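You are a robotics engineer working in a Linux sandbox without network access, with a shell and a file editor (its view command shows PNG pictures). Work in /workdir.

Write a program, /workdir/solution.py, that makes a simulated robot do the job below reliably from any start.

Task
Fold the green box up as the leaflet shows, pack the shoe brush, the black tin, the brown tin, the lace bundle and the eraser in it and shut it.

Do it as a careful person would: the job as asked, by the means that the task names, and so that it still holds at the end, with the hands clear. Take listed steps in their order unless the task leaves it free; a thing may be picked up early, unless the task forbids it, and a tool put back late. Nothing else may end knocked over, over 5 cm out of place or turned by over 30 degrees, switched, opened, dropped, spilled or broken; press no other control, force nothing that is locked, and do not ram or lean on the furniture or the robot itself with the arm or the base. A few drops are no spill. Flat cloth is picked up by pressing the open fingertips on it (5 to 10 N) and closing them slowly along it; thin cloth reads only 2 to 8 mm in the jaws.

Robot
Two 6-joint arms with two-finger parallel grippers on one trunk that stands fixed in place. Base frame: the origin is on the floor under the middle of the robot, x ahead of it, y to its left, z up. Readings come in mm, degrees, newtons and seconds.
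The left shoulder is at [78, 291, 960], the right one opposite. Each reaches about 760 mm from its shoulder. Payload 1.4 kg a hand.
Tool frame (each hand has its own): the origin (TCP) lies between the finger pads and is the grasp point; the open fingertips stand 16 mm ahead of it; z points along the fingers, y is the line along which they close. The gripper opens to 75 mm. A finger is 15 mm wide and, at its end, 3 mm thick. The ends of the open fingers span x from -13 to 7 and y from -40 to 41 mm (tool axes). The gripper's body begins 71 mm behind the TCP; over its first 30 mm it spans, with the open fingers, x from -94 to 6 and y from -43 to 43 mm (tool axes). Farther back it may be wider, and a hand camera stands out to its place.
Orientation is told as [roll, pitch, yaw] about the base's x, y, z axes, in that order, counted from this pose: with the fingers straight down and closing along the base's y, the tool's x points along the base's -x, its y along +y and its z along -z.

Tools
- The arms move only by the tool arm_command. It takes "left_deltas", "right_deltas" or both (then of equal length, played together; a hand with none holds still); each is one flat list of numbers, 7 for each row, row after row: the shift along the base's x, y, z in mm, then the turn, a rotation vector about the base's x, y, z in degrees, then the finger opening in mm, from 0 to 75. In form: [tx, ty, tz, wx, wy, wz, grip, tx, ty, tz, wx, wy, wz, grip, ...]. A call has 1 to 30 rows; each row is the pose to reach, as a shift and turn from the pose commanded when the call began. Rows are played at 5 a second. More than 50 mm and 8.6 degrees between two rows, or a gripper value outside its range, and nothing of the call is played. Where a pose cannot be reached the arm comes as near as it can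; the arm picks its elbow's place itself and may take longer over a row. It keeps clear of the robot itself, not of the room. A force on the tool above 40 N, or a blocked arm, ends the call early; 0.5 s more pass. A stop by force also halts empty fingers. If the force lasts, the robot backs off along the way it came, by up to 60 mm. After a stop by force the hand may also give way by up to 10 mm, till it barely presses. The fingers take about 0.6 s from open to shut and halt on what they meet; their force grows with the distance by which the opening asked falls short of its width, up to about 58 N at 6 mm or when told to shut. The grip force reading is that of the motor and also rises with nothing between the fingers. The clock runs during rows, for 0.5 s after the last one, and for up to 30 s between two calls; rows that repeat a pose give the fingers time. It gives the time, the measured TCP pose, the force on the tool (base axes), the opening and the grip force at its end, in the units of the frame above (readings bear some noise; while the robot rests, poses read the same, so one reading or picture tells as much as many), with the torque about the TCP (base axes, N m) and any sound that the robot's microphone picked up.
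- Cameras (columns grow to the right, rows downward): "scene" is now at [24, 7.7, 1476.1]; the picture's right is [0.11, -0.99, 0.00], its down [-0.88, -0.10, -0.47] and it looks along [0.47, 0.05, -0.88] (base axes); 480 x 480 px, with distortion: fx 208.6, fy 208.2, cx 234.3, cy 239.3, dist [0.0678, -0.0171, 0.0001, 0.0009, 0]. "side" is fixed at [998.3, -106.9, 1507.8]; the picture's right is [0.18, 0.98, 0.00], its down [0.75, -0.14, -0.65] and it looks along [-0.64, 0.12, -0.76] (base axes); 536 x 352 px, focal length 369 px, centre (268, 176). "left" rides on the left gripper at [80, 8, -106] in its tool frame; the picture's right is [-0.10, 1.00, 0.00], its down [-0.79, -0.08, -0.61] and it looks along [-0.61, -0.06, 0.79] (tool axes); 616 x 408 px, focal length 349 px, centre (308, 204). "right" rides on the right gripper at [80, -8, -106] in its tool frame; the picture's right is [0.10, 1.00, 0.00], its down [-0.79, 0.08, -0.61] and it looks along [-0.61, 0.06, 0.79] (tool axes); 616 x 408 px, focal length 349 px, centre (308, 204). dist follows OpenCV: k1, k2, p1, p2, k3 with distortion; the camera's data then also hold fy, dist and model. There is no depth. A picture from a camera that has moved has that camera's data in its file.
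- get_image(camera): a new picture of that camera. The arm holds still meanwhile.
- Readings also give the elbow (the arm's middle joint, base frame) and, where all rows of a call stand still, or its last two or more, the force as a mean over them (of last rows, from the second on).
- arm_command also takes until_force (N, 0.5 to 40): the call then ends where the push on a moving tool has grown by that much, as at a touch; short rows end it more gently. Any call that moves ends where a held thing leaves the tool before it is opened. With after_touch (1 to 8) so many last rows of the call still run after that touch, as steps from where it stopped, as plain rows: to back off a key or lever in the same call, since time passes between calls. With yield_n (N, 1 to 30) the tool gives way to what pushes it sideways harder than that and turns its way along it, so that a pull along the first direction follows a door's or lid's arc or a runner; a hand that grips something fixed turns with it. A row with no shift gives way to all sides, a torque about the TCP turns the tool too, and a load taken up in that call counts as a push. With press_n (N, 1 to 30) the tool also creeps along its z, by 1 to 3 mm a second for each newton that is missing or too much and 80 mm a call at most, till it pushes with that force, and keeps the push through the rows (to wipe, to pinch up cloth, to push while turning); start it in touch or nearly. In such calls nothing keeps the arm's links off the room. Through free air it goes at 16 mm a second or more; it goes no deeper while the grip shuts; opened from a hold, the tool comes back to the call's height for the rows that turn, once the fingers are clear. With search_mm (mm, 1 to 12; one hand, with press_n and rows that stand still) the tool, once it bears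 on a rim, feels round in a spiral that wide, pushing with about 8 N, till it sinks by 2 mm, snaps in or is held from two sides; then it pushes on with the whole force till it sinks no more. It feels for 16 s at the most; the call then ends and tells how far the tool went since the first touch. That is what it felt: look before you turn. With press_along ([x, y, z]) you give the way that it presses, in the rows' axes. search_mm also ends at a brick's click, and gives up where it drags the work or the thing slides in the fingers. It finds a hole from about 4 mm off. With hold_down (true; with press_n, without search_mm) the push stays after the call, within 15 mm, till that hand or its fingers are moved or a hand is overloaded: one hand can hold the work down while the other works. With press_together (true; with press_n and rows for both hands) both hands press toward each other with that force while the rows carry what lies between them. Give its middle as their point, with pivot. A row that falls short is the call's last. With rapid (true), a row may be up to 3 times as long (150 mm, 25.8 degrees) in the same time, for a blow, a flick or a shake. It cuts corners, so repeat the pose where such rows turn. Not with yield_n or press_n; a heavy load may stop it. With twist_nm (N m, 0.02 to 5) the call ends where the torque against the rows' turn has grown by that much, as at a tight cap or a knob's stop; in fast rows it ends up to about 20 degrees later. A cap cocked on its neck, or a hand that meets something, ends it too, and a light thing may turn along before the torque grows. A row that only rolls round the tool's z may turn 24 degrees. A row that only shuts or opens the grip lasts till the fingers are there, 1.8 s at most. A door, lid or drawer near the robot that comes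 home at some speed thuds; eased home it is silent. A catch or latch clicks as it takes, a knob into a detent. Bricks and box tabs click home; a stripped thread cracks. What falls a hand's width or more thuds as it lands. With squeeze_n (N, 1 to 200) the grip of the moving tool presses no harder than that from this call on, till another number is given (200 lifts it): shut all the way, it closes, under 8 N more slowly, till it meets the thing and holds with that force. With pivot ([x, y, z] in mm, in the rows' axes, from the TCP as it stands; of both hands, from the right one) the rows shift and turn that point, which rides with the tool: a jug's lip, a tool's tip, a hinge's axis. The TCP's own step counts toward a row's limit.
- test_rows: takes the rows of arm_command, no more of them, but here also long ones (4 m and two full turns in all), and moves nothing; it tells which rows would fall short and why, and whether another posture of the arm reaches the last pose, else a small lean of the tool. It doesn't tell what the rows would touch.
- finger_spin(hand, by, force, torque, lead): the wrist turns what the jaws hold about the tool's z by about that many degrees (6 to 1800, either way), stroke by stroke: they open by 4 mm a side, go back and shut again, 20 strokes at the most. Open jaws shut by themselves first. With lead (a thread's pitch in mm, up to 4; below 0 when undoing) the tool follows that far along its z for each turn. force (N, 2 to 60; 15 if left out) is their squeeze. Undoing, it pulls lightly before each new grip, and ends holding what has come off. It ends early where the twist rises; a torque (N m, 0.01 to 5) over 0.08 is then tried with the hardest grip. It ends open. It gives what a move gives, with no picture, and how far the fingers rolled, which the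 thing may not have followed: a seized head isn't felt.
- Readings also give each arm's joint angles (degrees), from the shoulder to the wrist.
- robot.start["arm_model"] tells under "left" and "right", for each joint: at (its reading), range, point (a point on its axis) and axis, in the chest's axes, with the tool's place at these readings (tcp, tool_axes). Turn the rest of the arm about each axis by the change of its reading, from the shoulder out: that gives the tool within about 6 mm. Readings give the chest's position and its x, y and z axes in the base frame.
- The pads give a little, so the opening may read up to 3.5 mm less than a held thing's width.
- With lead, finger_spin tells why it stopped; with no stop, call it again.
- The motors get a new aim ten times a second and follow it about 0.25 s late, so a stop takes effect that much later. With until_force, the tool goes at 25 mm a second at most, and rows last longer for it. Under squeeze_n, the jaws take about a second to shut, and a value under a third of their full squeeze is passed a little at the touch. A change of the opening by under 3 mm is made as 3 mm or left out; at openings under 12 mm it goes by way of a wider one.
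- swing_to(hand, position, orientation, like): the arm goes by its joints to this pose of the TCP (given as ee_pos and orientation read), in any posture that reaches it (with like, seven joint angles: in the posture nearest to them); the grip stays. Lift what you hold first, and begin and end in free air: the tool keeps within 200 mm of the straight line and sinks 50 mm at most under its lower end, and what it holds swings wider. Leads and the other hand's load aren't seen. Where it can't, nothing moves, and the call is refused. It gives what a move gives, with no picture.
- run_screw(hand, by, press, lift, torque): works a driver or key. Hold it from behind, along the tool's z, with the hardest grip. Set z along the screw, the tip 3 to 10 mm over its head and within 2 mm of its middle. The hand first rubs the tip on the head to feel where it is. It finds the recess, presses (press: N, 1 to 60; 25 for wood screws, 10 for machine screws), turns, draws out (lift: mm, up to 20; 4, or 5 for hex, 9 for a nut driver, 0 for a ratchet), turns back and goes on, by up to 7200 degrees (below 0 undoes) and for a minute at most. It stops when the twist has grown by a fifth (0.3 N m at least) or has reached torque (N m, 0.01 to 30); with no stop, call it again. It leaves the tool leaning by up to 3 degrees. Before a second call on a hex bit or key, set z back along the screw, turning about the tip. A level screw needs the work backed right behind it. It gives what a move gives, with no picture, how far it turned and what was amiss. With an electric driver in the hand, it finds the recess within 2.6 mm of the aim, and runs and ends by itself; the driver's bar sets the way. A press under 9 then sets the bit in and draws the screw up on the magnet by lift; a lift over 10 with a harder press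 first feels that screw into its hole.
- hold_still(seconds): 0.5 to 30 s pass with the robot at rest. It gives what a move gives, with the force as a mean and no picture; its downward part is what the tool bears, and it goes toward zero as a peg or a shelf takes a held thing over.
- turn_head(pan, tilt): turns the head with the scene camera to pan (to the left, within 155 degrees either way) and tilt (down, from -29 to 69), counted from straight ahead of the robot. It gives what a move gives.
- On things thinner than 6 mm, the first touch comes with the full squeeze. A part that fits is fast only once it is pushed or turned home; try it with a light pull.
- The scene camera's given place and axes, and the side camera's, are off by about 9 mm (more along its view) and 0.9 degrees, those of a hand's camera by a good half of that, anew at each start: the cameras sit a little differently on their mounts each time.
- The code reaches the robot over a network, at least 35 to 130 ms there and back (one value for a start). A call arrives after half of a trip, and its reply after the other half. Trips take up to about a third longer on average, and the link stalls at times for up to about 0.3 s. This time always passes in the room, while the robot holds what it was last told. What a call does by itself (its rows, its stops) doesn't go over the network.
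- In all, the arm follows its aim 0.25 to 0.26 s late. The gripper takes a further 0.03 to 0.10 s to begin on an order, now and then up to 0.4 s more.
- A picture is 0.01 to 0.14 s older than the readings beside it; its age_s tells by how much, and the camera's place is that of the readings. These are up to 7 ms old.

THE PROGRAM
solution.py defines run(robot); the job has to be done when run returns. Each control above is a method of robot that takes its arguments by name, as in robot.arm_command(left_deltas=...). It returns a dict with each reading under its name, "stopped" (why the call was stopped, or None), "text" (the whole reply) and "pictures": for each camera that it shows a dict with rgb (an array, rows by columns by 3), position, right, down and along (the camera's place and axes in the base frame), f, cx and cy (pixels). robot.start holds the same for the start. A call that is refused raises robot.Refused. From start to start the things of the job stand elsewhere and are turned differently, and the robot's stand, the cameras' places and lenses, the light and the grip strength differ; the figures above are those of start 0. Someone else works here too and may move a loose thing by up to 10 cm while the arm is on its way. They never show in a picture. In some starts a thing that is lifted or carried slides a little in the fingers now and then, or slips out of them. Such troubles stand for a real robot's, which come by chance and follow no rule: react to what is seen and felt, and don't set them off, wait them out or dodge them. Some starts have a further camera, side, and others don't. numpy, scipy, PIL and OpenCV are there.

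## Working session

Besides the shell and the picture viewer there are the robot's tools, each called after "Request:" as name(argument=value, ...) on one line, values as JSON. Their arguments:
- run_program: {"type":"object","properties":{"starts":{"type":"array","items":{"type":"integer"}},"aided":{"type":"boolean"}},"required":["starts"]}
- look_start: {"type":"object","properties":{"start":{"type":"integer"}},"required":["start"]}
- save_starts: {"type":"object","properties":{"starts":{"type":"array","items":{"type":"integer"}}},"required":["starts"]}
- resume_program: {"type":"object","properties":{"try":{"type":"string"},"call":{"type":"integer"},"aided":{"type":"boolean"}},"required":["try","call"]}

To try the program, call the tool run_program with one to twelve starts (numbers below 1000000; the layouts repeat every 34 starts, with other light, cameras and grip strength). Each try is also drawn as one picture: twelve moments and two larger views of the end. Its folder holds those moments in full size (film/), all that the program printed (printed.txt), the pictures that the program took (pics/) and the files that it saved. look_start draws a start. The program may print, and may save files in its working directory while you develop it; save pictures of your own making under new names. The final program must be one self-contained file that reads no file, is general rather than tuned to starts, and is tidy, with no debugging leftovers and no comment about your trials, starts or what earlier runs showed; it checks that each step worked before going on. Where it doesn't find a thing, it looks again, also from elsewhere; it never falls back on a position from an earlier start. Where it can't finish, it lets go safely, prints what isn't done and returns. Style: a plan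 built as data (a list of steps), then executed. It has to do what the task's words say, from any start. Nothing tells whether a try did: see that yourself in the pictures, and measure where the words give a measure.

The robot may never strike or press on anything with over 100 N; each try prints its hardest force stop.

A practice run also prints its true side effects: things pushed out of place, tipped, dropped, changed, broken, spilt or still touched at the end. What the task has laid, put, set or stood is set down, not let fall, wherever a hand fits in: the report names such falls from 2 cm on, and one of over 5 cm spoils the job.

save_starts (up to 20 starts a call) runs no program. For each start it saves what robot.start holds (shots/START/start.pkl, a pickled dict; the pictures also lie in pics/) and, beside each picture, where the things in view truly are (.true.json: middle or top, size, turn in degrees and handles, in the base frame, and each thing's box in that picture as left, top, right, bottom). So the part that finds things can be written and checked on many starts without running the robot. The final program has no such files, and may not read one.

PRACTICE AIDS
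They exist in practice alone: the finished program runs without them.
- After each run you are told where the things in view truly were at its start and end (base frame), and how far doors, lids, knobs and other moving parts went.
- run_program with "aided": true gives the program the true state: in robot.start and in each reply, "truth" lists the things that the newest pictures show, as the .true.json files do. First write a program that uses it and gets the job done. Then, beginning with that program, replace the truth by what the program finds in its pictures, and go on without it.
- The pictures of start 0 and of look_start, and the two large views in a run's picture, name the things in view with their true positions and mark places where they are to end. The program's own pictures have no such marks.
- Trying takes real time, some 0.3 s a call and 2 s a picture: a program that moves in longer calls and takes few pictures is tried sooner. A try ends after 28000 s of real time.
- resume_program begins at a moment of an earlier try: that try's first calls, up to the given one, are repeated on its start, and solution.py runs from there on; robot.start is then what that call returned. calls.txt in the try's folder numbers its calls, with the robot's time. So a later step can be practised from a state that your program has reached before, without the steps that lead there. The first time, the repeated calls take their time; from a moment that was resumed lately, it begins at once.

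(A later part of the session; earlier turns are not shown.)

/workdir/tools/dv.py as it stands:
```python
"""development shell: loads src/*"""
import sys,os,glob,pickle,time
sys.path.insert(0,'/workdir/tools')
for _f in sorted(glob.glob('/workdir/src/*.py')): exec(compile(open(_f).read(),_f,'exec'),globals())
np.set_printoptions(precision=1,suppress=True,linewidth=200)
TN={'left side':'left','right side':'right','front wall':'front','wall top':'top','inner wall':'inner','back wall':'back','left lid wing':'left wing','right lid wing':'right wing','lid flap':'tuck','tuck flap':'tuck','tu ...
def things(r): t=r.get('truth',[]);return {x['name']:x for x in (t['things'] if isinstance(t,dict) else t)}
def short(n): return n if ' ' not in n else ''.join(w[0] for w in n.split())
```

```bash
cd /workdir; wc -l src/*.py tools/*.py solution.py; cat src/a_geometry.py src/b_arm.py
```

```text
    93 src/a_geometry.py
   169 src/b_arm.py
    96 src/c_box.py
   205 src/d_motion.py
   366 src/e_sight.py
   194 src/f_watching.py
   308 src/g_folding.py
   300 src/h_strokes.py
   141 src/i_packing.py
   242 src/j_job.py
    38 src/k_plan.py
    60 tools/cal.py
    20 tools/cal1.py
    29 tools/cal2.py
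    18 tools/cal3.py
     5 tools/calls.py
    61 tools/dev.py
    47 tools/dev2.py
    34 tools/dev3.py
    39 tools/dry.py
     8 tools/dv.py
    25 tools/fake.py
    62 tools/flat.py
    35 tools/geo.py
    31 tools/kin.py
    26 tools/kp.py
    33 tools/lay.py
    14 tools/map.py
    15 tools/mont.py
   110 tools/ops.py
    15 tools/plot.py
    20 tools/rep.py
    11 tools/sh.py
    69 tools/tmpl.py
    15 tools/top.py
    21 tools/why.py
    23 solution.py
  2998 total
import collections
import contextlib
import copy
import functools
import itertools
import re

import cv2
import numpy as np
from scipy.interpolate import interp1d
from scipy.ndimage import map_coordinates
from scipy.optimize import least_squares
from scipy.spatial import ConvexHull
from scipy.spatial.distance import cdist
from scipy.spatial.transform import Rotation

# Lengths are in mm, angles in degrees, forces in N and moments in N m.
X, Y, Z = np.eye(3)
TABLE = 740.0


class Trouble(Exception):
    """A step cannot be done as things stand."""


def sin(a):
    return np.sin(np.radians(a))


def cos(a):
    return np.cos(np.radians(a))


def atan2(y, x):
    return np.degrees(np.arctan2(y, x))


def wrap(a):
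    return (a + 180) % 360 - 180


def norm(v):
    return np.sqrt(np.square(v).sum(-1))


def unit(v):
    v = np.asarray(v, float)
    return v / np.maximum(norm(v), 1e-9)[..., None]


def dot(a, b):
    return (a * b).sum(-1)


def cross(a, b):
    return a[..., [1, 2, 0]] * b[..., [2, 0, 1]] - a[..., [2, 0, 1]] * b[..., [1, 2, 0]]


def rot(w):
    """Rotation matrices of rotation vectors."""
    w = np.radians(w)
    return cv2.Rodrigues(w)[0] if w.ndim == 1 else Rotation.from_rotvec(w).as_matrix()


def yawed(a):
    """Rotation matrices about the vertical."""
    c, s, o = cos(a), sin(a), np.zeros_like(a)
    return np.stack([c, -s, o, s, c, o, o, o, o + 1], -1).reshape(*np.shape(a), 3, 3)


def rotvec(R):
    return Rotation.from_matrix(R).as_rotvec(degrees=True)


def apply(R, v):
    return (R @ np.asarray(v, float)[..., None])[..., 0]


def spread(a, b, step):
    """From a to b, both included, in steps of at most this size."""
    return np.linspace(a, b, int(np.ceil(abs(b - a) / step)) + 1)


def attitude(fingers, camera):
    """The tool's axes with the fingers pointing one way and the camera's side turned toward another."""
    z = unit(fingers)
    x = unit(camera - z * dot(z, np.asarray(camera, float))[..., None])
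    return np.stack([x, cross(z, x), z], -1)


def leaning(lean, toward, roll):
    """Fingers down with the camera's side at azimuth roll, then tipped to point toward an azimuth."""
    return rot(lean * np.array([sin(toward), -cos(toward), 0])) @ attitude(-Z, np.array([cos(roll), sin(roll), 0]))
# ---------------------------------------------------------------- the arms

SOFTNESS = np.array([.716, .716, .716, 5.2, 5.2, 5.2])   # a joint's give, degrees per N m
FLEX = np.array([.05, .05, .03, .3, .3, .1])             # give that the motors do not read
PLAY = np.array([0, 0, 0, .15, .15, .3])
TIP = np.array([0, 0, 16.])
# Balls that cover the hand (x, y, z, radius); a finger's y counts from its pad.
FINGER_BALLS = np.array([[0, 1, 11, 6], [-3, 2, 0, 9], [-4, 4, -15, 11], [-23, 3, -15, 10], [-3, 10, -35, 12],
                         [-48, 5, -35, 12], [-3, 17, -57, 12], [-45, 16, -57, 15], [-85, 17, -57, 13]], float)
BODY_BALLS = np.array([[-12, 24, -86, 16], [-12, -24, -86, 16], [-78, 20, -86, 18], [-78, -20, -86, 18],
                       [-44, 0, -120, 29], [-44, 0, -155, 31], [88, 0, -120, 17], [55, 0, -118, 9], [22, 0, -118, 9]], float)
RADII = np.r_[np.repeat(FINGER_BALLS[:, 3], 2), BODY_BALLS[:, 3], 29, 31, 31, 48, 41, 36, 36, 40, 55, 40, 40, 40]


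def hand_balls(p, R, grip):
    grip = np.broadcast_to(grip, p.shape[:-1])[..., None, None]
    sides = np.tile([[1, 1, 1], [1, -1, 1]], (len(FINGER_BALLS), 1))
    fingers = (np.repeat(FINGER_BALLS[:, :3], 2, 0) + grip / 2 * Y) * sides
    return p[..., None, :] + np.concatenate([fingers, BODY_BALLS[:, :3] + 0 * grip], -2) @ np.swapaxes(R, -1, -2)


def finger_rim():
    """Points along the edges of one finger whose pad lies at y = 0."""
    edges = [[(6.5, 2.3, 16), (6.5, 6, -2), (6.5, 13, -25), (6.5, 25, -52)], [(6.5, 0, 16), (6.5, 0, -52)],
             [(-6, 2.3, 16), (-64, 6, -42), (-94, 25, -52)], [(-6, 0, 16), (-64, 0, -42), (-94, 0, -52)]]
    return np.concatenate([np.linspace(a, b, int(norm(np.subtract(b, a)) / 1.5)) for e in edges for a, b in zip(e, e[1:])])


RIM = finger_rim()


def fingers(grip):
    return np.r_[RIM + grip / 2 * Y, (RIM + grip / 2 * Y) * [1, -1, 1]]


def lowest(R, points):
    """The middle of those points of the tool that would touch a table first."""
    height = points @ R[2]
    return points[height < height.min() + .3].mean(0)


PRESSES = np.array([leaning(lean, toward, roll) for lean in (0, 15, 28, 40)
                    for toward in range(0, 360, 30 if lean else 360) for roll in range(0, 360, 30)])
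PRESS_TIPS = np.array([lowest(R, fingers(0)) for R in PRESSES])


def tool_pose(reply, name):
    turn = Rotation.from_euler("xyz", reply[name + "_orientation"], degrees=True)
    return np.array(reply[name + "_ee_pos"]), turn.as_matrix() * [-1, 1, -1]


def camera_pose(data):
    return np.array(data["position"], float), rot(rotvec(np.array([data["right"], data["down"], data["along"]]).T))


class Arm:
    """Kinematics of one arm in the angles azimuth, shoulder, elbow, wrist pitch, wrist swing and roll.

    The motors' readings differ from the true angles; `errors` holds the joints' offsets (0:6), the shift of
    the arm's foot (6:9), of its camera (9:12), the camera's turn (12:15), and extra flex and play (15:27).
    """

    def __init__(self, name, start):
        model, used = start["arm_model"][name], [0, 1, 3, 4, 5, 6]
        origin, axes = np.array(start["chest position"]), np.array(start["chest axes"])
        point, axis = np.array(model["point"])[used] @ axes + origin, np.array(model["axis"])[used] @ axes
        tcp, R = model["tcp"] @ axes + origin, rot(rotvec((model["tool_axes"] @ axes).T))
        wrist = point[5] + R[:, 2] * dot(point[4] - point[5], R[:, 2])
        self.name = name
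        self.foot = np.r_[point[0, :2], point[1, 2]]
        self.lengths = norm(np.diff([self.foot, *point[1:4], wrist], axis=0))
        self.wrist = (wrist - tcp) @ R
        now = self.angles(tcp, R)
        sign = np.sign(dot(self.chain(now)[3], axis))[:, None]
        spans = np.array(model["range"])[used] - np.array(model["at"])[used, None]
        self.low, self.high = np.sort(now[:, None] + sign * spans).T
        self.errors = np.zeros(27)
        (p, R), (eye, view) = tool_pose(start, name), camera_pose(start["pictures"][name])
        self.mount = (eye - p) @ R, R.T @ view

    def chain(self, a):
        """The tool's place and axes, and a point and the axis of each joint."""
        o = np.zeros_like(a[..., 0])
        out, across = np.stack([cos(a[..., 0]), sin(a[..., 0]), o], -1), np.stack([-sin(a[..., 0]), cos(a[..., 0]), o], -1)
        points, pitch = [self.foot + 0 * out, self.foot + self.lengths[0] * out], o
        for i in (1, 2, 3):
            pitch = pitch + a[..., i]
            link = cos(pitch)[..., None] * out - sin(pitch)[..., None] * Z
            points.append(points[-1] + self.lengths[i] * link)
        swing = sin(pitch)[..., None] * out + cos(pitch)[..., None] * Z
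        z = cos(a[..., 4:5]) * link + sin(a[..., 4:5]) * across
        side = cos(a[..., 4:5]) * across - sin(a[..., 4:5]) * link
        c, s = cos(a[..., 5:]), sin(a[..., 5:])
        R = np.stack([s * side - c * swing, c * side + s * swing, z], -1)
        return (points[4] - R @ self.wrist, R, np.stack(points + points[-1:], -2),
                np.stack([Z + 0 * out, across, across, across, swing, z], -2))

    def angles(self, p, R):
        """The angles for a pose of the tool, NaN where it is too far."""
        w, z = p + R @ self.wrist - self.foot, R[..., 2]
        azimuth = atan2(w[..., 1], w[..., 0])
        o = np.zeros_like(azimuth)
        out, across = np.stack([cos(azimuth), sin(azimuth), o], -1), np.stack([-sin(azimuth), cos(azimuth), o], -1)
        swing, pitch = np.degrees(np.arcsin(np.clip(dot(z, across), -1, 1))), atan2(-z[..., 2], dot(z, out))
        offset, upper, fore, link = self.lengths
        r, down = dot(w, out) - offset - link * cos(pitch), -w[..., 2] - link * sin(pitch)
        bend = (r * r + down * down - upper ** 2 - fore ** 2) / (2 * upper * fore)
        elbow = np.degrees(np.arccos(np.where(abs(bend) < 1, bend, np.nan)))
        shoulder = atan2(down, r) - atan2(fore * sin(elbow), upper + fore * cos(elbow))
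        along = cos(pitch)[..., None] * out - sin(pitch)[..., None] * Z
        side = cos(swing)[..., None] * across - sin(swing)[..., None] * along
        roll = atan2(dot(R[..., 1], cross(along, across)), dot(R[..., 1], side))
        return np.stack([azimuth, shoulder, elbow, wrap(pitch - shoulder - elbow), swing, roll], -1)

    def torques(self, a, wrench):
        """The joint torques with which the tool exerts a force and a moment about the TCP."""
        p, _, points, axes = self.chain(a)
        return dot(axes, cross((p[..., None, :] - points) / 1000, wrench[..., None, :3]) + wrench[..., None, 3:])

    def weight(self, a):
        """The torques of the arm's own weight."""
        p, R, points, axes = self.chain(a)
        masses = [(1.5, 1, points[..., 1:3, :].mean(-2)), (1., 2, points[..., 2:4, :].mean(-2)),
                  (.9, 3, points[..., 4, :]), (.7, 5, p + R @ np.array([-40, 0, -100.]))]
        return sum(dot(axes, cross(c[..., None, :] - points, -.0098 * m * Z)) * (np.arange(6) <= last)
                   for m, last, c in masses)

    def misreading(self, a, errors=None, weight=None):
        """The true angles less those that are read."""
        e, t = self.errors if errors is None else errors, self.weight(a) if weight is None else weight
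        return e[:6] + (FLEX + e[15:21]) * t + (PLAY + e[21:]) * np.tanh(10 * t)

    def solve(self, p, R):
        """The true angles that truly put the tool there."""
        return self.angles(p - self.errors[6:9], R)

    def pose(self, a):
        p, R = self.chain(a)[:2]
        return p + self.errors[6:9], R

    def camera(self, read, errors, weight=None):
        """The true place and axes of the hand's camera at these readings."""
        p, R = self.chain(read + self.misreading(read, errors, weight))[:2]
        return p + errors[6:9] + R @ (self.mount[0] + errors[9:12]), R @ rot(errors[12:15]) @ self.mount[1]

    def aim(self, a, torques=0):
        """The angles to command for true angles while the joints push with these torques."""
        return a - self.misreading(a) + (SOFTNESS + FLEX) * torques

    def room(self, a):
        """Degrees left to the nearest end of a joint, or to the stretched elbow."""
        left = np.minimum(np.minimum(a - self.low, self.high - a).min(-1), a[..., 2] - 15)
        return np.nan_to_num(left, nan=-99)

    def slack(self, a, aim):
        """How many mm farther the command could lie off the arm before the arm counts as blocked."""
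        return np.minimum(140 - norm(self.chain(aim)[0] - self.chain(a - self.misreading(a))[0]),
                          6 * (14.4 - abs(aim - a + self.misreading(a)).max(-1)))

    def balls(self, a, grip):
        """The middles of the balls that cover the hand and the arm; RADII go with them."""
        p, R, points, axes = self.chain(a)
        shoulder, elbow, fore, wrist = (points[..., i, :] for i in (1, 2, 3, 4))
        link, swing = unit(wrist - fore), axes[..., 4, :]
        bow = cross(axes[..., 3, :], unit(elbow - fore))
        links = [wrist + 38 * swing, wrist + 73 * swing + 3 * link, wrist + 70 * swing - 22 * link, fore + 8 * link,
                 *(fore + (elbow - fore) * t + bow * b for t, b in ((.1, 15), (.3, 25), (.5, 30), (.7, 32), (.95, 25))),
                 *(elbow + (shoulder - elbow) * t for t in (.25, .5, .75))]
        return np.concatenate([hand_balls(p, R, grip), np.stack(links, -2)], -2) + self.errors[6:9]
```

```bash
cd /workdir; cat src/c_box.py src/d_motion.py
```

```text
# ---------------------------------------------------------------- the box

CARD = 3.0


def rectangle(u, v0, v1):
    return [(-u, v0), (u, v0), (u, v1), (-u, v1)]


def blank():
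    """Each panel of the flat blank: its parent, the way out from its crease, the crease's distance, its outline.

    u runs from the base's middle to the right side, v to the lid. Folding the base tips the box onto its back.
    """
    tabs = [(-95.5, -203.3), (-73, -203.3), (-72, -206.3), (-41, -206.3), (-40, -203.3)]
    panels = {
        "base": (None, -Y, -91.5, rectangle(101.5, -91.5, 91.5)),
        "front": ("base", -Y, 91.5, rectangle(101.5, -144.5, -91.5)),
        "top": ("front", -Y, 144.5, [(-98.3, -151.5), (98.3, -151.5), (101.5, -144.5), (-101.5, -144.5)]),
        "inner": ("top", -Y, 151.5, tabs + [(-u, v) for u, v in tabs[::-1]] + [(98.3, -151.5), (-98.3, -151.5)]),
        "back": ("base", Y, 91.5, rectangle(101.5, 91.5, 144.5)),
        "lid": ("back", Y, 144.5, rectangle(97, 144.5, 317.5)),
        "tuck": ("lid", Y, 317.5, [(-92, 317.5), (92, 317.5), (80, 362), (-80, 362)]),
    }
    ear = np.array([(104.5, 88), (152.3, 88), (152.3, 129), (143, 148), (104.5, 148)])
    wing = np.array([(97, 150), (106, 152.5), (113, 157), (124, 169), (132, 181.5), (141.7, 200), (141.7, 293.5),
                     (97, 310.5)])
    for side, s in (("left", -1), ("right", 1)):
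        panels[side] = ("base", s * X, 101.5, np.array([(101.5, -88), (154.4, -88), (154.4, 88), (101.5, 88)]) * [s, 1])
        panels[side + " front ear"] = (side, -Y, 88, ear * [s, -1])
        panels[side + " back ear"] = (side, Y, 88, ear * [s, 1])
        panels[side + " wing"] = ("lid", s * X, 97, wing * [s, 1])
    return {name: (*p[:3], np.c_[p[3], np.zeros(len(p[3]))]) for name, p in panels.items()}


PANELS = blank()
AXES = {name: cross(panel[1], Z) for name, panel in PANELS.items()}
EDGES = {name: np.concatenate([np.linspace(a, b, int(norm(b - a) / 40) + 1, endpoint=False)
                               for a, b in zip(p[3], np.roll(p[3], -1, 0))]) for name, p in PANELS.items()}


def family(name):
    """A panel and all that hangs on it."""
    names = [name]
    for other, panel in PANELS.items():
        if panel[0] in names:
            names.append(other)
    return names


class Box:
    """Where the box stands and how far each crease is folded."""

    def __init__(self, x, y, yaw, folds=()):
        self.x, self.y, self.yaw = self.where = np.array([x, y, yaw], float)
        self.folds = {**dict.fromkeys(PANELS, 0.), **dict(folds)}
        self.R, self.origin = rot(yaw * Z), np.array([x, y, TABLE])
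        self.frames = {None: (self.R, self.origin + CARD / 2 * Z)}
        for name, (parent, out, distance, _) in PANELS.items():
            R, t = self.frames[parent]
            turned = R @ rot(AXES[name] * self.folds[name])
            self.frames[name] = turned, t + (R - turned) @ out * distance

    def folded(self, folds):
        return Box(self.x, self.y, self.yaw, {**self.folds, **folds})

    def place(self, point):
        """A point given in u, v and the height over the table."""
        return self.origin + apply(self.R, point)

    def on(self, name, point):
        """Where a point of the flat blank is now; its third value counts inward from the card's middle."""
        R, t = self.frames[name]
        return t + apply(R, point)

    def crease(self, name):
        """A point on a panel's crease and the axis about which it folds."""
        return self.on(name, PANELS[name][1] * PANELS[name][2]), self.frames[name][0] @ AXES[name]

    def changed(self, change):
        """The box with its x, y, yaw and then each of its folds changed by so much."""
        return Box(*(self.where + change[:3]), {name: self.folds[name] + c for name, c in zip(PANELS, change[3:])})

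    def rim(self):
        """Points along the edges of all panels."""
        return np.concatenate([self.on(name, points) for name, points in EDGES.items()])

    def carried(self, points, places):
        """Where these points would be if the box stood at each of the places (x, y, yaw)."""
        turn = yawed(places[:, 2] - self.yaw)
        return (points - self.origin) @ turn.swapaxes(1, 2) + (places * [1, 1, 0] + TABLE * Z)[:, None]

    def blocks(self, without=()):
        """The panels as obstacles."""
        spans = {name: (p[3].min(0), p[3].max(0)) for name, p in PANELS.items() if name not in without}
        return [(self.on(name, (a + b) / 2), self.frames[name][0], (b - a + CARD * Z) / 2) for name, (a, b) in spans.items()]
# ---------------------------------------------------------------- moving

BEAM = (np.array([42, 0, 847.]), np.eye(3), np.array([122, 440, 48.]))   # the robot's own cross beam
COLUMN = (np.array([0, 0, 700.]), np.eye(3), np.array([85, 85, 100.]))
TABLETOP = (np.array([400, 0, TABLE - 500]), np.eye(3), np.array([900, 900, 500.]))
FINGERS = 2 * len(FINGER_BALLS)
HAND = FINGERS + len(BODY_BALLS)


def distances(points, blocks):
    """The distance from each point to the nearest block."""
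    middles, axes, halves = (np.array(part) for part in zip(*blocks))
    local = (points @ np.concatenate(axes, 1)).reshape(*points.shape[:-1], len(blocks), 3) - np.einsum("bi,bij->bj", middles, axes)
    return norm(np.maximum(abs(local) - halves, 0)).min(-1)


def gaps(balls, blocks):
    return distances(balls, blocks) - RADII[:balls.shape[-2]]


def tucked(balls):
    """How far the hand stays from its own upper arm."""
    apart = norm(balls[..., FINGERS:HAND, None, :] - balls[..., None, -3:, :]).min(-1)
    return (apart - RADII[FINGERS:HAND]).min(-1) - RADII[-1]


def between(balls, others):
    """The distance from each pose of one arm to the nearest of the other arm's poses."""
    b = others.reshape(-1, 3)
    nearest = [(cdist(part.reshape(-1, 3), b) - np.resize(RADII, len(b))).min(-1).reshape(len(part), len(RADII))
               for part in np.array_split(balls, len(balls) // 100 + 1)]
    return (np.concatenate(nearest) - RADII).min(-1)


def way(p, R, grip, force=(0, 0, 0), tip=TIP, moment=(0, 0, 0)):
    """A waypoint: the tool's point tip is at p and exerts a force and a moment there."""
    lever = R @ tip
    return p - lever, R, grip, np.r_[force, moment + cross(lever / 1000, np.asarray(force))]


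class Hand(Arm):
    """An arm with what it was last told and what it last read."""

    def __init__(self, name, start):
        super().__init__(name, start)
        self.friction = np.array([.2, .5, .5, .45, .35, .3])   # how far a joint stays behind its command
        self.grip, self.wrench, self.heading = start[name + "_grip_width"], np.zeros(6), np.zeros(6)
        self.note(start)
        self.let_be()

    def note(self, reply):
        self.read = self.angles(*tool_pose(reply, self.name))
        self.opening = reply[self.name + "_grip_width"]

    def let_be(self):
        """Take the pose that is read as the one commanded."""
        self.command, self.wrench, self.heading = self.read, np.zeros(6), np.zeros(6)
        self.target = self.actual()

    def actual(self):
        """The true angles now."""
        load = self.command - self.read
        load = (load - np.clip(load, -self.friction, self.friction)) / SOFTNESS
        return self.read + self.misreading(self.read) - FLEX * load

    def at(self, tip=TIP):
        p, R = self.pose(self.actual())
        return p + R @ tip

    def lag(self):
        """How far the TCP stays behind where it is meant to be."""
        return self.pose(self.target)[0] - self.pose(self.actual())[0]

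    def line(self, waypoints, step=30, turn=6.):
        """The rows (angles, opening, wrench) that lead straight through the waypoints."""
        rows, (p0, R0), grip0, wrench0 = [], self.pose(self.target), self.grip, self.wrench
        for p, R, grip, wrench in waypoints:
            w = rotvec(R @ R0.T)
            n = int(max(norm(p - p0) / step, norm(w) / turn, norm((wrench - wrench0)[:3]) / 3.1) + 1)
            t = np.arange(1, n + 1)[:, None] / n
            rows += zip(self.solve(p0 + (p - p0) * t, rot(w * t) @ R0), grip0 + (grip - grip0) * t[:, 0],
                        wrench0 + (wrench - wrench0) * t)
            p0, R0, grip0, wrench0 = p, R, grip, wrench
        if min(self.room(row[0]) for row in rows) < -1:
            raise Trouble(f"the {self.name} hand cannot reach that")
        return rows

    def commands(self, rows):
        """The angles to command for these rows, with the joints' give and friction allowed for."""
        out = []
        for a, self.grip, self.wrench in rows:
            self.heading = np.clip(self.heading + (a - self.target) / .15, -1, 1)
            self.target = a
            aim = self.aim(a, self.torques(a, self.wrench)) + self.friction * self.heading
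            out.append(np.r_[np.clip(aim, self.low + .3, self.high - .3), self.grip])
        return out


class Body:
    """Both arms, and the way to the robot."""

    def __init__(self, robot):
        self.robot, self.reply = robot, robot.start
        self.hands = self.left, self.right = Hand("left", robot.start), Hand("right", robot.start)
        self.furniture, self.box = [BEAM], None
        self.carrying, self.clicks = False, 0

    def other(self, hand):
        return self.right if hand is self.left else self.left

    def take_in(self, reply):
        self.reply = reply
        self.clicks += sum(line.count("click") for line in reply["text"].split("\n") if line.startswith("heard"))
        for hand in self.hands:
            hand.note(reply)

    def wait(self, seconds):
        self.take_in(self.robot.hold_still(seconds=seconds))

    def play(self, tracks, **options):
        """Play rows for one hand or both. Card that comes and goes between open fingers is no reason to stop."""
        count = max(map(len, tracks.values()))
        commands = np.array([h.commands(tracks[h] + tracks[h][-1:] * (count - len(tracks[h]))) if h in tracks
                             else [np.r_[h.command, h.grip]] * count for h in self.hands])
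        while commands.size:
            commands = np.concatenate([[[np.r_[h.command, c[0, 6]]] for h, c in zip(self.hands, commands)], commands], 1)
            poses = [h.chain(c[:, :6])[:2] for h, c in zip(self.hands, commands)]
            sizes = np.max([np.maximum(norm(np.diff(p, axis=0)) / 46, norm(rotvec(R[1:] @ R[:-1].swapaxes(1, 2))) / 8)
                            for p, R in poses], 0)
            times = np.concatenate([[0]] + [i + np.linspace(0, 1, int(size) + 2)[1:] for i, size in enumerate(sizes)])
            commands = interp1d(range(commands.shape[1]), commands, axis=1)(times)
            deltas = {}
            for hand, c in zip(self.hands, commands[:, :31]):
                p, R = hand.chain(c[:, :6])[:2]
                deltas[hand.name + "_deltas"] = np.c_[p - p[0], rotvec(R @ R[0].T), np.clip(c[:, 6], 0, 75)][1:].ravel().tolist()
                hand.command = c[-1, :6]
            self.take_in(self.robot.arm_command(**deltas, **options))
            stopped = self.reply["stopped"] or ""
            short = [line for line in self.reply["text"].split("\n") if "out of reach" in line]
            if "left the tool" in stopped and not self.carrying and not short:
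                for hand in self.hands:
                    hand.command = hand.read
                row = re.search(r"row (\d+)", stopped)
                commands = commands[:, min(int(row[1]) if row else 30, 30, len(times) - 1):]
            elif stopped or short:
                for hand in self.hands:
                    hand.let_be()
                raise Trouble(f"a move was cut short: {stopped or short[0]}")
            else:
                commands = commands[:, 31:]

    def move(self, ways, step=30, turn=6., rest=1, **options):
        """Move one hand or both straight through their waypoints."""
        tracks = {hand: hand.line(waypoints, step, turn) for hand, waypoints in ways.items()}
        self.play({hand: rows + rows[-1:] * rest for hand, rows in tracks.items()}, **options)

    def grasp(self, hand, grip, **options):
        self.play({hand: [(hand.target, grip, hand.wrench)] * 5}, **options)

    def clearance(self, hand, a, grip, blocks, others=None):
        """How far an arm in these postures stays from the furniture, the table, the blocks and the other arm."""
        balls = hand.balls(a, grip)
        free = np.minimum(gaps(balls, self.furniture + [TABLETOP] + blocks).min(-1), tucked(balls) - 10)
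        return free if others is None else np.minimum(free, between(balls, others) - 10)

    def travel(self, hand, goal, grip, blocks):
        """Go through free air to a posture, by the shortest of many detours that keeps clear of everything."""
        other, start = self.other(hand), hand.target
        others, width = other.balls(other.actual(), other.opening), max(grip, hand.opening)
        weights = np.array([1, 1, 1, .8, .7, .6])

        def raised(a, height):
            p, R = hand.pose(a)
            return hand.solve(p + height * Z, R)

        def through(stops):
            legs = [np.linspace(a, b, int(abs((b - a) * weights).max() / 3) + 2)[1:] for a, b in zip(stops, stops[1:])]
            return np.concatenate(legs)

        random = np.random.default_rng(0)
        ends = self.clearance(hand, np.array([start, goal]), width, blocks, others)
        routes = [[start, goal]] + [[start, raised(start, a), raised(goal, b), goal]
                                    for a, b in itertools.product((0, 40, 90, 160, 240), repeat=2)]
        detours = (start + goal) / 2 + random.normal(size=(120, 6)) * [35, 25, 25, 20, 20, 20] - [0, 15, 0, 0, 0, 0]
        routes += [[start, raised(start, random.uniform(0, 120)), a, raised(goal, random.uniform(0, 120)), goal] for a in detours]
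        routes = [np.array(r) for r in routes if hand.room(np.array(r)[1:]).min() > 0]
        best, best_margin = None, -8
        for route in sorted(routes, key=lambda r: abs(np.diff(r, axis=0) * weights).max(1).sum()):
            path = through(route)
            gone = np.arange(1, len(path) + 1)
            wanted = np.minimum(np.minimum(ends[0] + 3 * gone - 4, ends[1] + 3 * gone[::-1] - 4), 30)
            margin = (self.clearance(hand, path, width, blocks, others) - wanted).min()
            if margin > best_margin:
                best, best_margin = path, margin
            if margin >= 0:
                break
        if best is None:
            raise Trouble(f"no clear way for the {hand.name} hand")
        path = list(best[:-1][1::2]) + [goal, goal]
        if abs(goal - start).max() < .1 and grip == hand.grip:
            return
        self.play({hand: [(a, grip, np.zeros(6)) for a in path]})
        if (abs(hand.command - hand.read) > hand.friction + .4).any():
            hand.command = hand.read + .6 * hand.friction * hand.heading
            self.play({hand: [(goal, grip, np.zeros(6))] * 2})
```

```bash
cd /workdir; cat src/e_sight.py
```

```text
# ---------------------------------------------------------------- seeing

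def marks():
    """Points along the outlines: their panel, place, way along the edge, way out of the panel, and if the edge is cut."""
    found = []
    for i, (name, (_, _, _, corners)) in enumerate(PANELS.items()):
        hinges = [p for other, p in PANELS.items() if name in (other, p[0])]
        for a, b in zip(corners, np.roll(corners, -1, 0)):
            along = unit(b - a)
            out = cross(along, Z) * np.sign(dot(cross(along, Z), a - corners.mean(0)))
            cut = all(abs(np.array([a, b]) @ p[1] - p[2]).max() > .1 for p in hinges)
            found += [(i, a + t * along, along, out, cut) for t in spread(4, norm(b - a) - 4, 6) if norm(b - a) > 11]
    return [np.array(column) for column in zip(*found)]


MARK_PANELS, MARKS, MARK_ALONG, MARK_OUT, MARK_CUT = marks()
CARRIES = np.array([[other in family(name) for name in PANELS] for other in PANELS])
BORDERS = np.array([np.resize(ConvexHull(panel[3][:, :2]).equations, (8, 3)) for panel in PANELS.values()])
GRAIN = 4   # pixels to a cell of the coarse pictures


def ramp(value, low, high):
    return np.clip((value - low) / (high - low), 0, 1)


def logarithmic(rgb):
    return np.log(cv2.GaussianBlur(rgb.astype(np.float32), (0, 0), .7) + 5)


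def wood_samples(rgb):
    """The colours of some pixels that show wood, less what they would be in white light."""
    colours = logarithmic(rgb)[::6, ::6].reshape(-1, 3)
    r, g, b = colours.T
    return colours[(abs(r - b - .5) < .25) & (abs(r - g - .17) < .15) & (g > 4.5)] - np.float32([.155, 0, -.28])


class Picture:
    """A picture with its camera's true place and axes, and with what the robot itself hides marked out."""

    def __init__(self, data, eye, axes, white, balls, fingers=()):
        self.eye, self.axes, self.rgb = eye, axes, data["rgb"]
        self.f, self.centre = data["f"], np.array([data["cx"], data["cy"]]) - .5
        if "dist" in data:
            seen, plain = (np.c_[np.diag([self.f, fy, 0])[:, :2], [*self.centre, 1]] for fy in (data["fy"], self.f))
            self.rgb = cv2.undistort(self.rgb, seen, np.array(data["dist"], float), None, plain)
        self.colours = r, g, b = np.moveaxis(logarithmic(self.rgb) - white, 2, 0)
        self.green = ramp(np.minimum(g - r, g - b + .15), .04, .3)
        height, width = r.shape
        cells = np.stack(np.meshgrid(np.arange(width // GRAIN), np.arange(height // GRAIN)), -1)
        rays = self.rays((cells + .5) * GRAIN - .5)
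        radii, far = np.resize(RADII, len(balls)) + 8, norm(balls - eye)
        hidden = (rays @ (balls - eye).T > np.sqrt(np.maximum(far ** 2 - radii ** 2, 0)) + 1e6 * (far < radii)).any(-1)
        sides = (BEAM[0] + np.array([[-1], [1]]) * (BEAM[2] + 10) - eye) / (rays[..., None, :] + 1e-9)
        hidden = np.uint8(hidden | (np.maximum(sides.min(-2).max(-1), 0) < sides.max(-2).min(-1)))
        for points in fingers:
            cv2.fillConvexPoly(hidden, cv2.convexHull(np.int32(self.pixels(points) / GRAIN)), 1)
        clear = np.float32(1 - cv2.dilate(hidden, np.ones((5, 5) if len(fingers) else (1, 1))))
        self.clear = cv2.resize(clear, (width, height))
        self.votes = (2 * cv2.resize(self.green, clear.shape[::-1], interpolation=cv2.INTER_AREA) - 1) * clear
        self.doubt = np.repeat([1, .25], 3)   # how far the camera may be shifted and turned from where it is taken to be
        self.slip, self.certainty = np.zeros(6), np.zeros((6, 6))

    def pixels(self, points):
        local = (points - self.eye) @ self.axes
        return self.centre + self.f * local[..., :2] / np.maximum(local[..., 2:], 10)

    def rays(self, pixels):
        return unit(np.concatenate([(pixels - self.centre) / self.f, np.ones_like(pixels[..., :1])], -1)) @ self.axes.T

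    def at(self, layer, pixels):
        return map_coordinates(layer, [pixels[..., 1], pixels[..., 0]], order=1)

    def focus(self):
        """A point ahead of the camera, about where a hand's fingers are."""
        return self.eye + 130 * self.axes[:, 2]

    def nudge(self, twist):
        turn, focus = rot(twist[3:]), self.focus()
        self.eye, self.axes, self.slip = focus + twist[:3] + turn @ (self.eye - focus), turn @ self.axes, self.slip + twist

    def agreement(self, box):
        """How many more cells are green than not where this box would be seen."""
        shape = np.zeros_like(self.votes)
        for name, points in EDGES.items():
            cv2.fillPoly(shape, [np.int32(8 * ((self.pixels(box.on(name, points)) + .5) / GRAIN - .5))], 1, shift=3)
        return np.vdot(shape, self.votes)

    def visible(self, box):
        """The marks at which green should end: their panels, places, pixels and the way out of the green."""
        R, t = (np.array(part) for part in zip(*(box.frames[name] for name in PANELS)))
        eyes = apply(R.swapaxes(1, 2), self.eye - t)
        faces, axes = np.sign(eyes[:, 2]) * CARD / 2, R[MARK_PANELS]
        points, out = t[MARK_PANELS] + apply(axes, MARKS + faces[MARK_PANELS, None] * Z), apply(axes, MARK_OUT)
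        pixels, far = self.pixels(points), norm(points - self.eye)
        normals = unit(self.pixels(points + apply(axes, MARK_ALONG)) - pixels)[:, ::-1] * [1, -1]
        widths = dot(self.pixels(points + out) - pixels, normals)
        normals *= np.sign(widths)[:, None]
        rays = self.rays(pixels + normals * np.array([-3, 2, 5])[:, None, None])[:, None] @ R
        depths = (faces - eyes[:, 2])[:, None] / (rays[..., 2] + 1e-9)
        hits = eyes[:, None, :2] + depths[..., None] * rays[..., :2]
        met = (hits @ BORDERS[..., :2].swapaxes(1, 2) + BORDERS[:, None, :, 2]).max(-1) < 1.5
        depths = np.where(met & (depths > 0) & (np.arange(len(R))[:, None] != MARK_PANELS), depths, np.inf).min(1)
        cut = MARK_CUT & (dot(out, self.eye - points) * CARD * self.f / far ** 2 > 1.3)
        good = (depths[:2].min(0) > far + 1) & (cut | np.isinf(depths[1:].min(0))) & (abs(widths) > .2 * self.f / far)
        good &= (self.at(self.clear, pixels) > .9) & ((points - self.eye) @ self.axes[:, 2] > 40)
        return MARK_PANELS[good], points[good], pixels[good], normals[good]

    def edges(self, box, reach):
        """How far out from its marks the green really ends, and how a change of the box or the camera moves them."""
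        panels, points, pixels, normals = self.visible(box)
        steps, rows = np.arange(-reach - 3, reach + 3.1, .5), np.arange(len(points))
        lines = pixels[:, None] + steps[:, None] * normals[:, None]
        green, clear = self.at(self.green, lines), self.at(self.clear, lines) > .5
        sums = np.cumsum(green, 1)
        inside, outside = (sums[:, 5:-7] - sums[:, :-12]) / 5, (sums[:, 11:-1] - sums[:, 6:-6]) / 5
        drops = (inside - outside) * clear[:, :-12] * clear[:, 12:] * (inside > .55)
        best = (drops * np.exp(-.4 * (steps[6:-6] / reach) ** 2)).argmax(1)
        slopes = np.maximum(-np.diff(green, axis=1), 0)[rows[:, None], best[:, None] + np.arange(2, 10)]
        offsets = steps[best + 6] + slopes @ np.linspace(-1.75, 1.75, 8) / (slopes.sum(1) + 1e-6)
        depth = (points - self.eye) @ self.axes[:, 2]
        pull = np.c_[self.f * normals, -dot(normals, pixels - self.centre)] @ self.axes.T / depth[:, None]
        origins, axes = (np.array(part) for part in zip((box.origin, Z), *map(box.crease, PANELS)))
        turns = np.radians(dot(pull[:, None], cross(axes, points[:, None] - origins)))
        turns[:, 1:] *= CARRIES[panels]
        moves = np.c_[pull[:, :2], turns, -pull, -np.radians(cross(points - self.focus(), pull))]
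        return np.where(drops[rows, best] > .25, offsets, np.inf), moves


def place_roughly(box, pictures, loose=(), step=32):
    """The box moved, and its loose folds turned, till it covers the green in the pictures best."""
    def rating(change):
        now = box.changed(change)
        return areas @ [picture.agreement(now) for picture in pictures] - 4 * abs(change[3:]).sum() - 4 * norm(change[:3])

    areas = np.array([(GRAIN * norm(box.origin - picture.eye) / picture.f) ** 2 for picture in pictures])
    moves = np.eye(3 + len(PANELS))
    best = 0 * moves[0]
    slides = [np.r_[box.R[:2, :2] @ m[:2], m[2], best[3:]] for m in
              np.array([(1, 0, 0), (0, 1, 0), (0, 0, .4), (.7, 0, .3), (-.7, 0, .3)]) for m in (m, -m)]
    while step >= 2:
        if step in (32, 8):
            for i in (3 + list(PANELS).index(name) for name in loose):
                angles = np.r_[0, np.arange(0, 105, 6) - box.folds[list(PANELS)[i - 3]]]
                best = max((best + (a - best[i]) * moves[i] for a in angles), key=rating)
        for _ in range(8):
            better = max([best] + [best + step * slide for slide in slides], key=rating)
            if better is best:
                break
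            best = better
        step //= 2
    return box.changed(best)


def fit(box, pictures, freedom, reaches=(12, 12, 8, 8, 5, 5, 3, 3)):
    """The box, and each camera, moved within their freedom onto the edges; also the share of marks that found one."""
    count = len(freedom)
    priors, change = np.concatenate([freedom] + [picture.doubt for picture in pictures]) ** -2., np.zeros(count)
    for reach in reaches:
        matrix = np.diag(priors)
        vector, found = -priors * np.concatenate([change] + [picture.slip for picture in pictures]), []
        for i, picture in enumerate(pictures):
            offsets, moves = picture.edges(box.changed(change), reach)
            weighted = moves.T * .4 / (1 + (offsets / max(reach / 3, 1)) ** 2) / max(reach / 4, 1) ** 2
            columns = np.r_[:count, count + 6 * i:count + 6 * i + 6]
            matrix[np.ix_(columns, columns)] += weighted @ moves
            vector[columns] += weighted @ np.nan_to_num(offsets, posinf=0)
            picture.certainty = (weighted @ moves)[count:, count:]
            found.append(abs(offsets) < 2)
        step = np.linalg.solve(matrix, vector)
        change += step[:count]
        for picture, twist in zip(pictures, step[count:].reshape(-1, 6)):
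            picture.nudge(twist)
    found = np.concatenate(found)
    return box.changed(change), found.sum() / (len(found) + 10)


def freedom(shift, turn, fold=.01, loose=()):
    return np.array([shift, shift, turn, .01] + [15 if name in loose else fold for name in list(PANELS)[1:]])


def locate(picture, box):
    """Move a camera whose place is only roughly known till the box's edges fit; gives the share of them that do."""
    seen = place_roughly(box, [picture], step=16)
    turn = box.R @ seen.R.T
    picture.eye, picture.axes = box.origin + turn @ (picture.eye - seen.origin), turn @ picture.axes
    picture.doubt, doubt = np.repeat([20, 4], 3), picture.doubt
    share = fit(box, [picture], freedom(.01, .01), np.ceil(np.geomspace(picture.f / 14, 3, 14)))[1]
    picture.doubt, picture.slip = doubt, np.zeros(6)
    return share


FINGER_EDGE = np.array([(6.5, 43.5, -2), (6.5, 40.1, 14.8), (6.5, 39.3, 16), (6.5, 37.7, 16), (-5.5, 37.5, 16), (-24, 37.5, -2.5)])
FINGER_ENDS = np.array([(6.5, -38.5, 16), (6.5, 38.5, 16)])


def fingertips(hand, pictures):
    """The pixels at which a hand's camera shows the ends of the open fingers."""
    camera, ends = copy.copy(pictures[0]), []
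    camera.eye, camera.axes = hand.mount
    roots = [cv2.GaussianBlur(np.sqrt(picture.rgb.astype(np.float32)).sum(2), (0, 0), .8) for picture in pictures]
    slopes = [(cv2.Sobel(root, -1, 1, 0), cv2.Sobel(root, -1, 0, 1)) for root in roots]
    for side, end in zip((-1, 1), FINGER_ENDS):
        corners = camera.pixels(FINGER_EDGE * [1, side, 1])
        points, normals = (np.array(part) for part in zip(*(
            (a + (b - a) * t, side * unit(b - a)[::-1] * [-1, 1]) for a, b in zip(corners, corners[1:])
            for count in [int(min(norm(b - a), 14))] for t in (np.arange(count) + .5) / count)))
        best = np.zeros(2)
        for span in (np.arange(-32, 33), np.linspace(-1.2, 1.2, 17)):
            shifts = best + np.array(list(itertools.product(span, span)))
            pixels = shifts[:, None] + points
            contrast = sum(np.clip(camera.at(across, pixels) * normals[:, 0] + camera.at(down, pixels) * normals[:, 1], -30, 45)
                           for across, down in slopes)
            best = shifts[contrast.sum(1).argmax()]
        ends.append(camera.pixels(end) + best)
    return np.array(ends)


def calibrate(views, box):
    """Fit the arms' errors to pictures located on the blank; gives the turn and shift that put the blank where it is."""
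    sigmas = np.r_[1.2, [2.5] * 5, 10, 10, 3, [4] * 3, [.5] * 3, .01, .04, .04, .2, .2, .01, [.15] * 6]
    known = []
    for hand, pictures in views.items():
        reads, focus, axes = (np.array(part) for part in zip(*((p.read, p.focus(), p.axes) for p in pictures)))
        spreads = [np.linalg.inv(p.certainty + 1e-4 * np.eye(6)) + np.diag(np.repeat([.7, .22], 3) ** 2) for p in pictures]
        known.append((hand, copy.copy(pictures[0]), reads, hand.weight(reads), focus, axes,
                      np.linalg.inv(np.linalg.cholesky(spreads)), fingertips(hand, pictures)))

    def residuals(x):
        out, turn = [x[:3] / [9, 9, 1]], rot(x[2] * Z)
        for errors, (hand, camera, reads, weight, focus, axes, scales, ends) in zip(x[3:].reshape(2, 27), known):
            eyes, views = hand.camera(reads, errors, weight)
            misses = np.c_[eyes + 130 * views[..., 2] - (focus - box.origin) @ turn.T - box.origin - x[:3] * [1, 1, 0],
                           rotvec(views @ (turn @ axes).swapaxes(1, 2))]
            camera.eye, camera.axes = hand.mount[0] + errors[9:12], rot(errors[12:15]) @ hand.mount[1]
            out += [apply(scales, misses).ravel(), 2 * (camera.pixels(FINGER_ENDS) - ends).ravel(), errors / sigmas]
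        return np.concatenate(out)

    result = least_squares(residuals, np.zeros(57), loss="soft_l1", f_scale=2)
    for hand, errors in zip(views, result.x[3:].reshape(2, 27)):
        hand.errors, hand.target = errors, hand.target - hand.misreading(hand.read) + hand.misreading(hand.read, errors)
    return Box(*(box.where + result.x[:3])), np.sqrt(np.mean(result.fun ** 2))


def grid(middle, size, scale, yaw=0.):
    """Points on the level plane around a point: rows run along x, columns along y."""
    span = np.arange(-size, size + 1, scale)
    return middle + np.stack(np.meshgrid(span, span, 0, indexing="ij"), -1)[:, :, 0] @ yawed(yaw).T


def from_above(picture, layer, points):
    return np.float32(picture.at(layer * picture.clear, picture.pixels(points)))


def match(shapes, middle, scale, yaws):
    """Where weighted outlines (map, corners, weight) fit their maps best: the mean rating, and x, y and yaw."""
    half = int(max(norm(corners[:, :2]).max() for _, corners, _ in shapes) / scale) + 2
    maps = {id(plane): plane for plane, _, _ in shapes}

    def rate(yaw):
        stamps = {key: np.zeros((2 * half + 1,) * 2, np.float32) for key in maps}
        for plane, corners, weight in shapes:
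            cells = corners[:, :2] @ yawed(yaw)[:2, :2].T / scale + half
            cv2.fillPoly(stamps[id(plane)], [np.int32(8 * cells[:, ::-1])], weight, shift=3)
        rating = sum(cv2.filter2D(maps[key], -1, stamp, borderType=cv2.BORDER_CONSTANT) for key, stamp in stamps.items())
        cell = np.array(np.unravel_index(rating.argmax(), rating.shape))
        return rating.max() / sum(abs(stamp).sum() for stamp in stamps.values()), *(middle[:2] + scale * (cell - len(rating) // 2)), yaw

    best = max(map(rate, yaws))
    if len(yaws) > 1:
        best = max(map(rate, best[3] + (yaws[1] - yaws[0]) * np.linspace(-.6, .6, 7)))
    return best[0], np.array(best[1:])


def band(a, b, width):
    """A level strip along the line from a to b, on its left side or, with a width below 0, on its right."""
    a, b = np.array([a, b], float)
    side = width * unit(b - a)[::-1] * [-1, 1]
    return np.array([a, b, b + side, a + side])


def find_blank(picture):
    middle = np.array([400, 100, TABLE])
    green = from_above(picture, 2 * picture.green - 1, grid(middle, 600, 6))
    rating, where = match([(green, panel[3], 1) for panel in PANELS.values()], middle, 6, np.arange(0, 360, 6.))
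    return Box(*where) if rating > .25 else None


# The table's own axes begin at its near right corner and run to the right and away from the robot.
TABLE_OUTLINE = np.array([(-1000, 0), (0, 0), (0, 345), (165, 345), (165, 715), (-100, 715)])


def woodiness(picture):
    r, g, b = picture.colours
    return ramp(r - b, .16, .32) * ramp(g, -.6, -.3)


def find_table(picture, near):
    """The place and the axes of the table's near right corner."""
    wood = from_above(picture, 2 * woodiness(picture) - 1, grid(near, 1000, 5))
    strips = [(wood, band(a, b, 25 * side), side) for side in (-1, 1) for a, b in zip(TABLE_OUTLINE, TABLE_OUTLINE[1:])]
    rating, (x, y, yaw) = match(strips, near, 5, np.arange(-130, 20, 3.))
    return rating, np.array([x, y, TABLE]), yawed(yaw)


def find_leaflet(picture, corner, axes):
    """The place and the axes of the middle of the leaflet's foot."""
    r, g, b = picture.colours
    near = corner + axes @ [-500, 400, 0]
    white, wood = (from_above(picture, 2 * layer - 1, grid(near, 360, 4))
                   for layer in (ramp(r - b, .25, .12) * ramp(g, -.1, .1), woodiness(picture)))
    foot = band((-210, 0), (210, 0), 30)
    x, y, yaw = match([(wood, band((-240, -22), (240, -22), 60), 1), (white, foot, 1), (wood, foot, -1)],
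                      near, 4, atan2(axes[1, 0], axes[0, 0]) + np.arange(-21, 22, 3.))[1]
    return np.array([x, y, TABLE]), yawed(yaw)


# The length, width and height of each of the goods, and the middle height of the part that shows its colour.
GOODS = {"shoe brush": (110, 34, 23, 19), "black tin": (55, 55, 20, 12), "brown tin": (55, 55, 20, 12),
         "lace bundle": (74, 24, 17, 10), "eraser": (50, 30, 20, 10)}


def outline(name, place, yaw):
    """Points around the foot of one of the goods."""
    length, width = GOODS[name][:2]
    turns = np.arange(0, 360, 30.)
    points = np.c_[cos(turns), sin(turns), 0 * turns]
    if length != width:
        points = np.clip(2 * points, -1, 1)
    return place + points * [length / 2, width / 2, 0] @ yawed(yaw).T


def likeness(picture, name):
    """How much each pixel looks like one of the goods."""
    r, g, b = picture.colours
    if name == "black tin":
        return ramp(g, -.3, -.75) * ramp(abs(r - g - .04), .24, .16)
    if name == "brown tin":
        return ramp(r - g, .22, .36) * ramp(g - b, .22, .34) * ramp(g, 0, -.25)
    if name == "lace bundle":
        return np.maximum(ramp(r - g, .25, .42) * ramp(g - b, .38, .28), .6 * ramp(g, -.2, 0) * ramp(abs(r - b - .1), .22, .14) * ramp(r - g, -.1, -.03))
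    if name == "eraser":
        return ramp(g - b, .45, .65) * ramp(r - g, .42, .32) * ramp(r - g, -.1, 0)
    return ramp(g, -.45, .25) ** 2 * ramp(abs(r - g - .17), .14, .08) * ramp(abs(g - b - .36), .24, .16)


def find_good(picture, name, near, size, possible):
    """How well one of the goods stands out on all sides, somewhere around a point on its support; its place and yaw."""
    length, width, _, height = GOODS[name]
    scale, layer, round_one = 2 if size < 200 else 4, likeness(picture, name), length == width
    inside, yaws = np.array([length, width]) * (.8 if round_one else .92), np.arange(0, 90, 30.) if round_one else np.arange(0, 180, 9.)

    def mean(plane, sides):
        return cv2.blur(plane, tuple(2 * np.int32(sides[::-1] / scale / 2) + 1), borderType=cv2.BORDER_CONSTANT)

    def rate(points):
        plane = from_above(picture, layer, points + height * Z)
        around = [np.roll(mean(plane, np.where(np.arange(2) == axis, 10, inside)), side * round((extent / 2 + 9) / scale), axis)
                  for axis, extent in enumerate((length, width)) for side in (-1, 1)]
        return (mean(plane, inside) - (np.max(around, 0) + np.mean(around, 0)) / 2) * (norm(points - near) < size) * possible(points)

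    places = np.array([grid(near, size + length / 2 + 20, scale, yaw) for yaw in yaws])
    ratings = np.array([rate(points) for points in places])
    best = ratings >= .85 * ratings.max()
    ratings, places, yaws = ratings[best], places[best], yaws[best.nonzero()[0]]
    weights = (ratings - ratings.min() + 1e-3) * (norm(places - places[ratings.argmax()]) < 20)
    return ratings.max(), weights @ places / weights.sum(), atan2(weights @ sin(2 * yaws), weights @ cos(2 * yaws)) / 2
```

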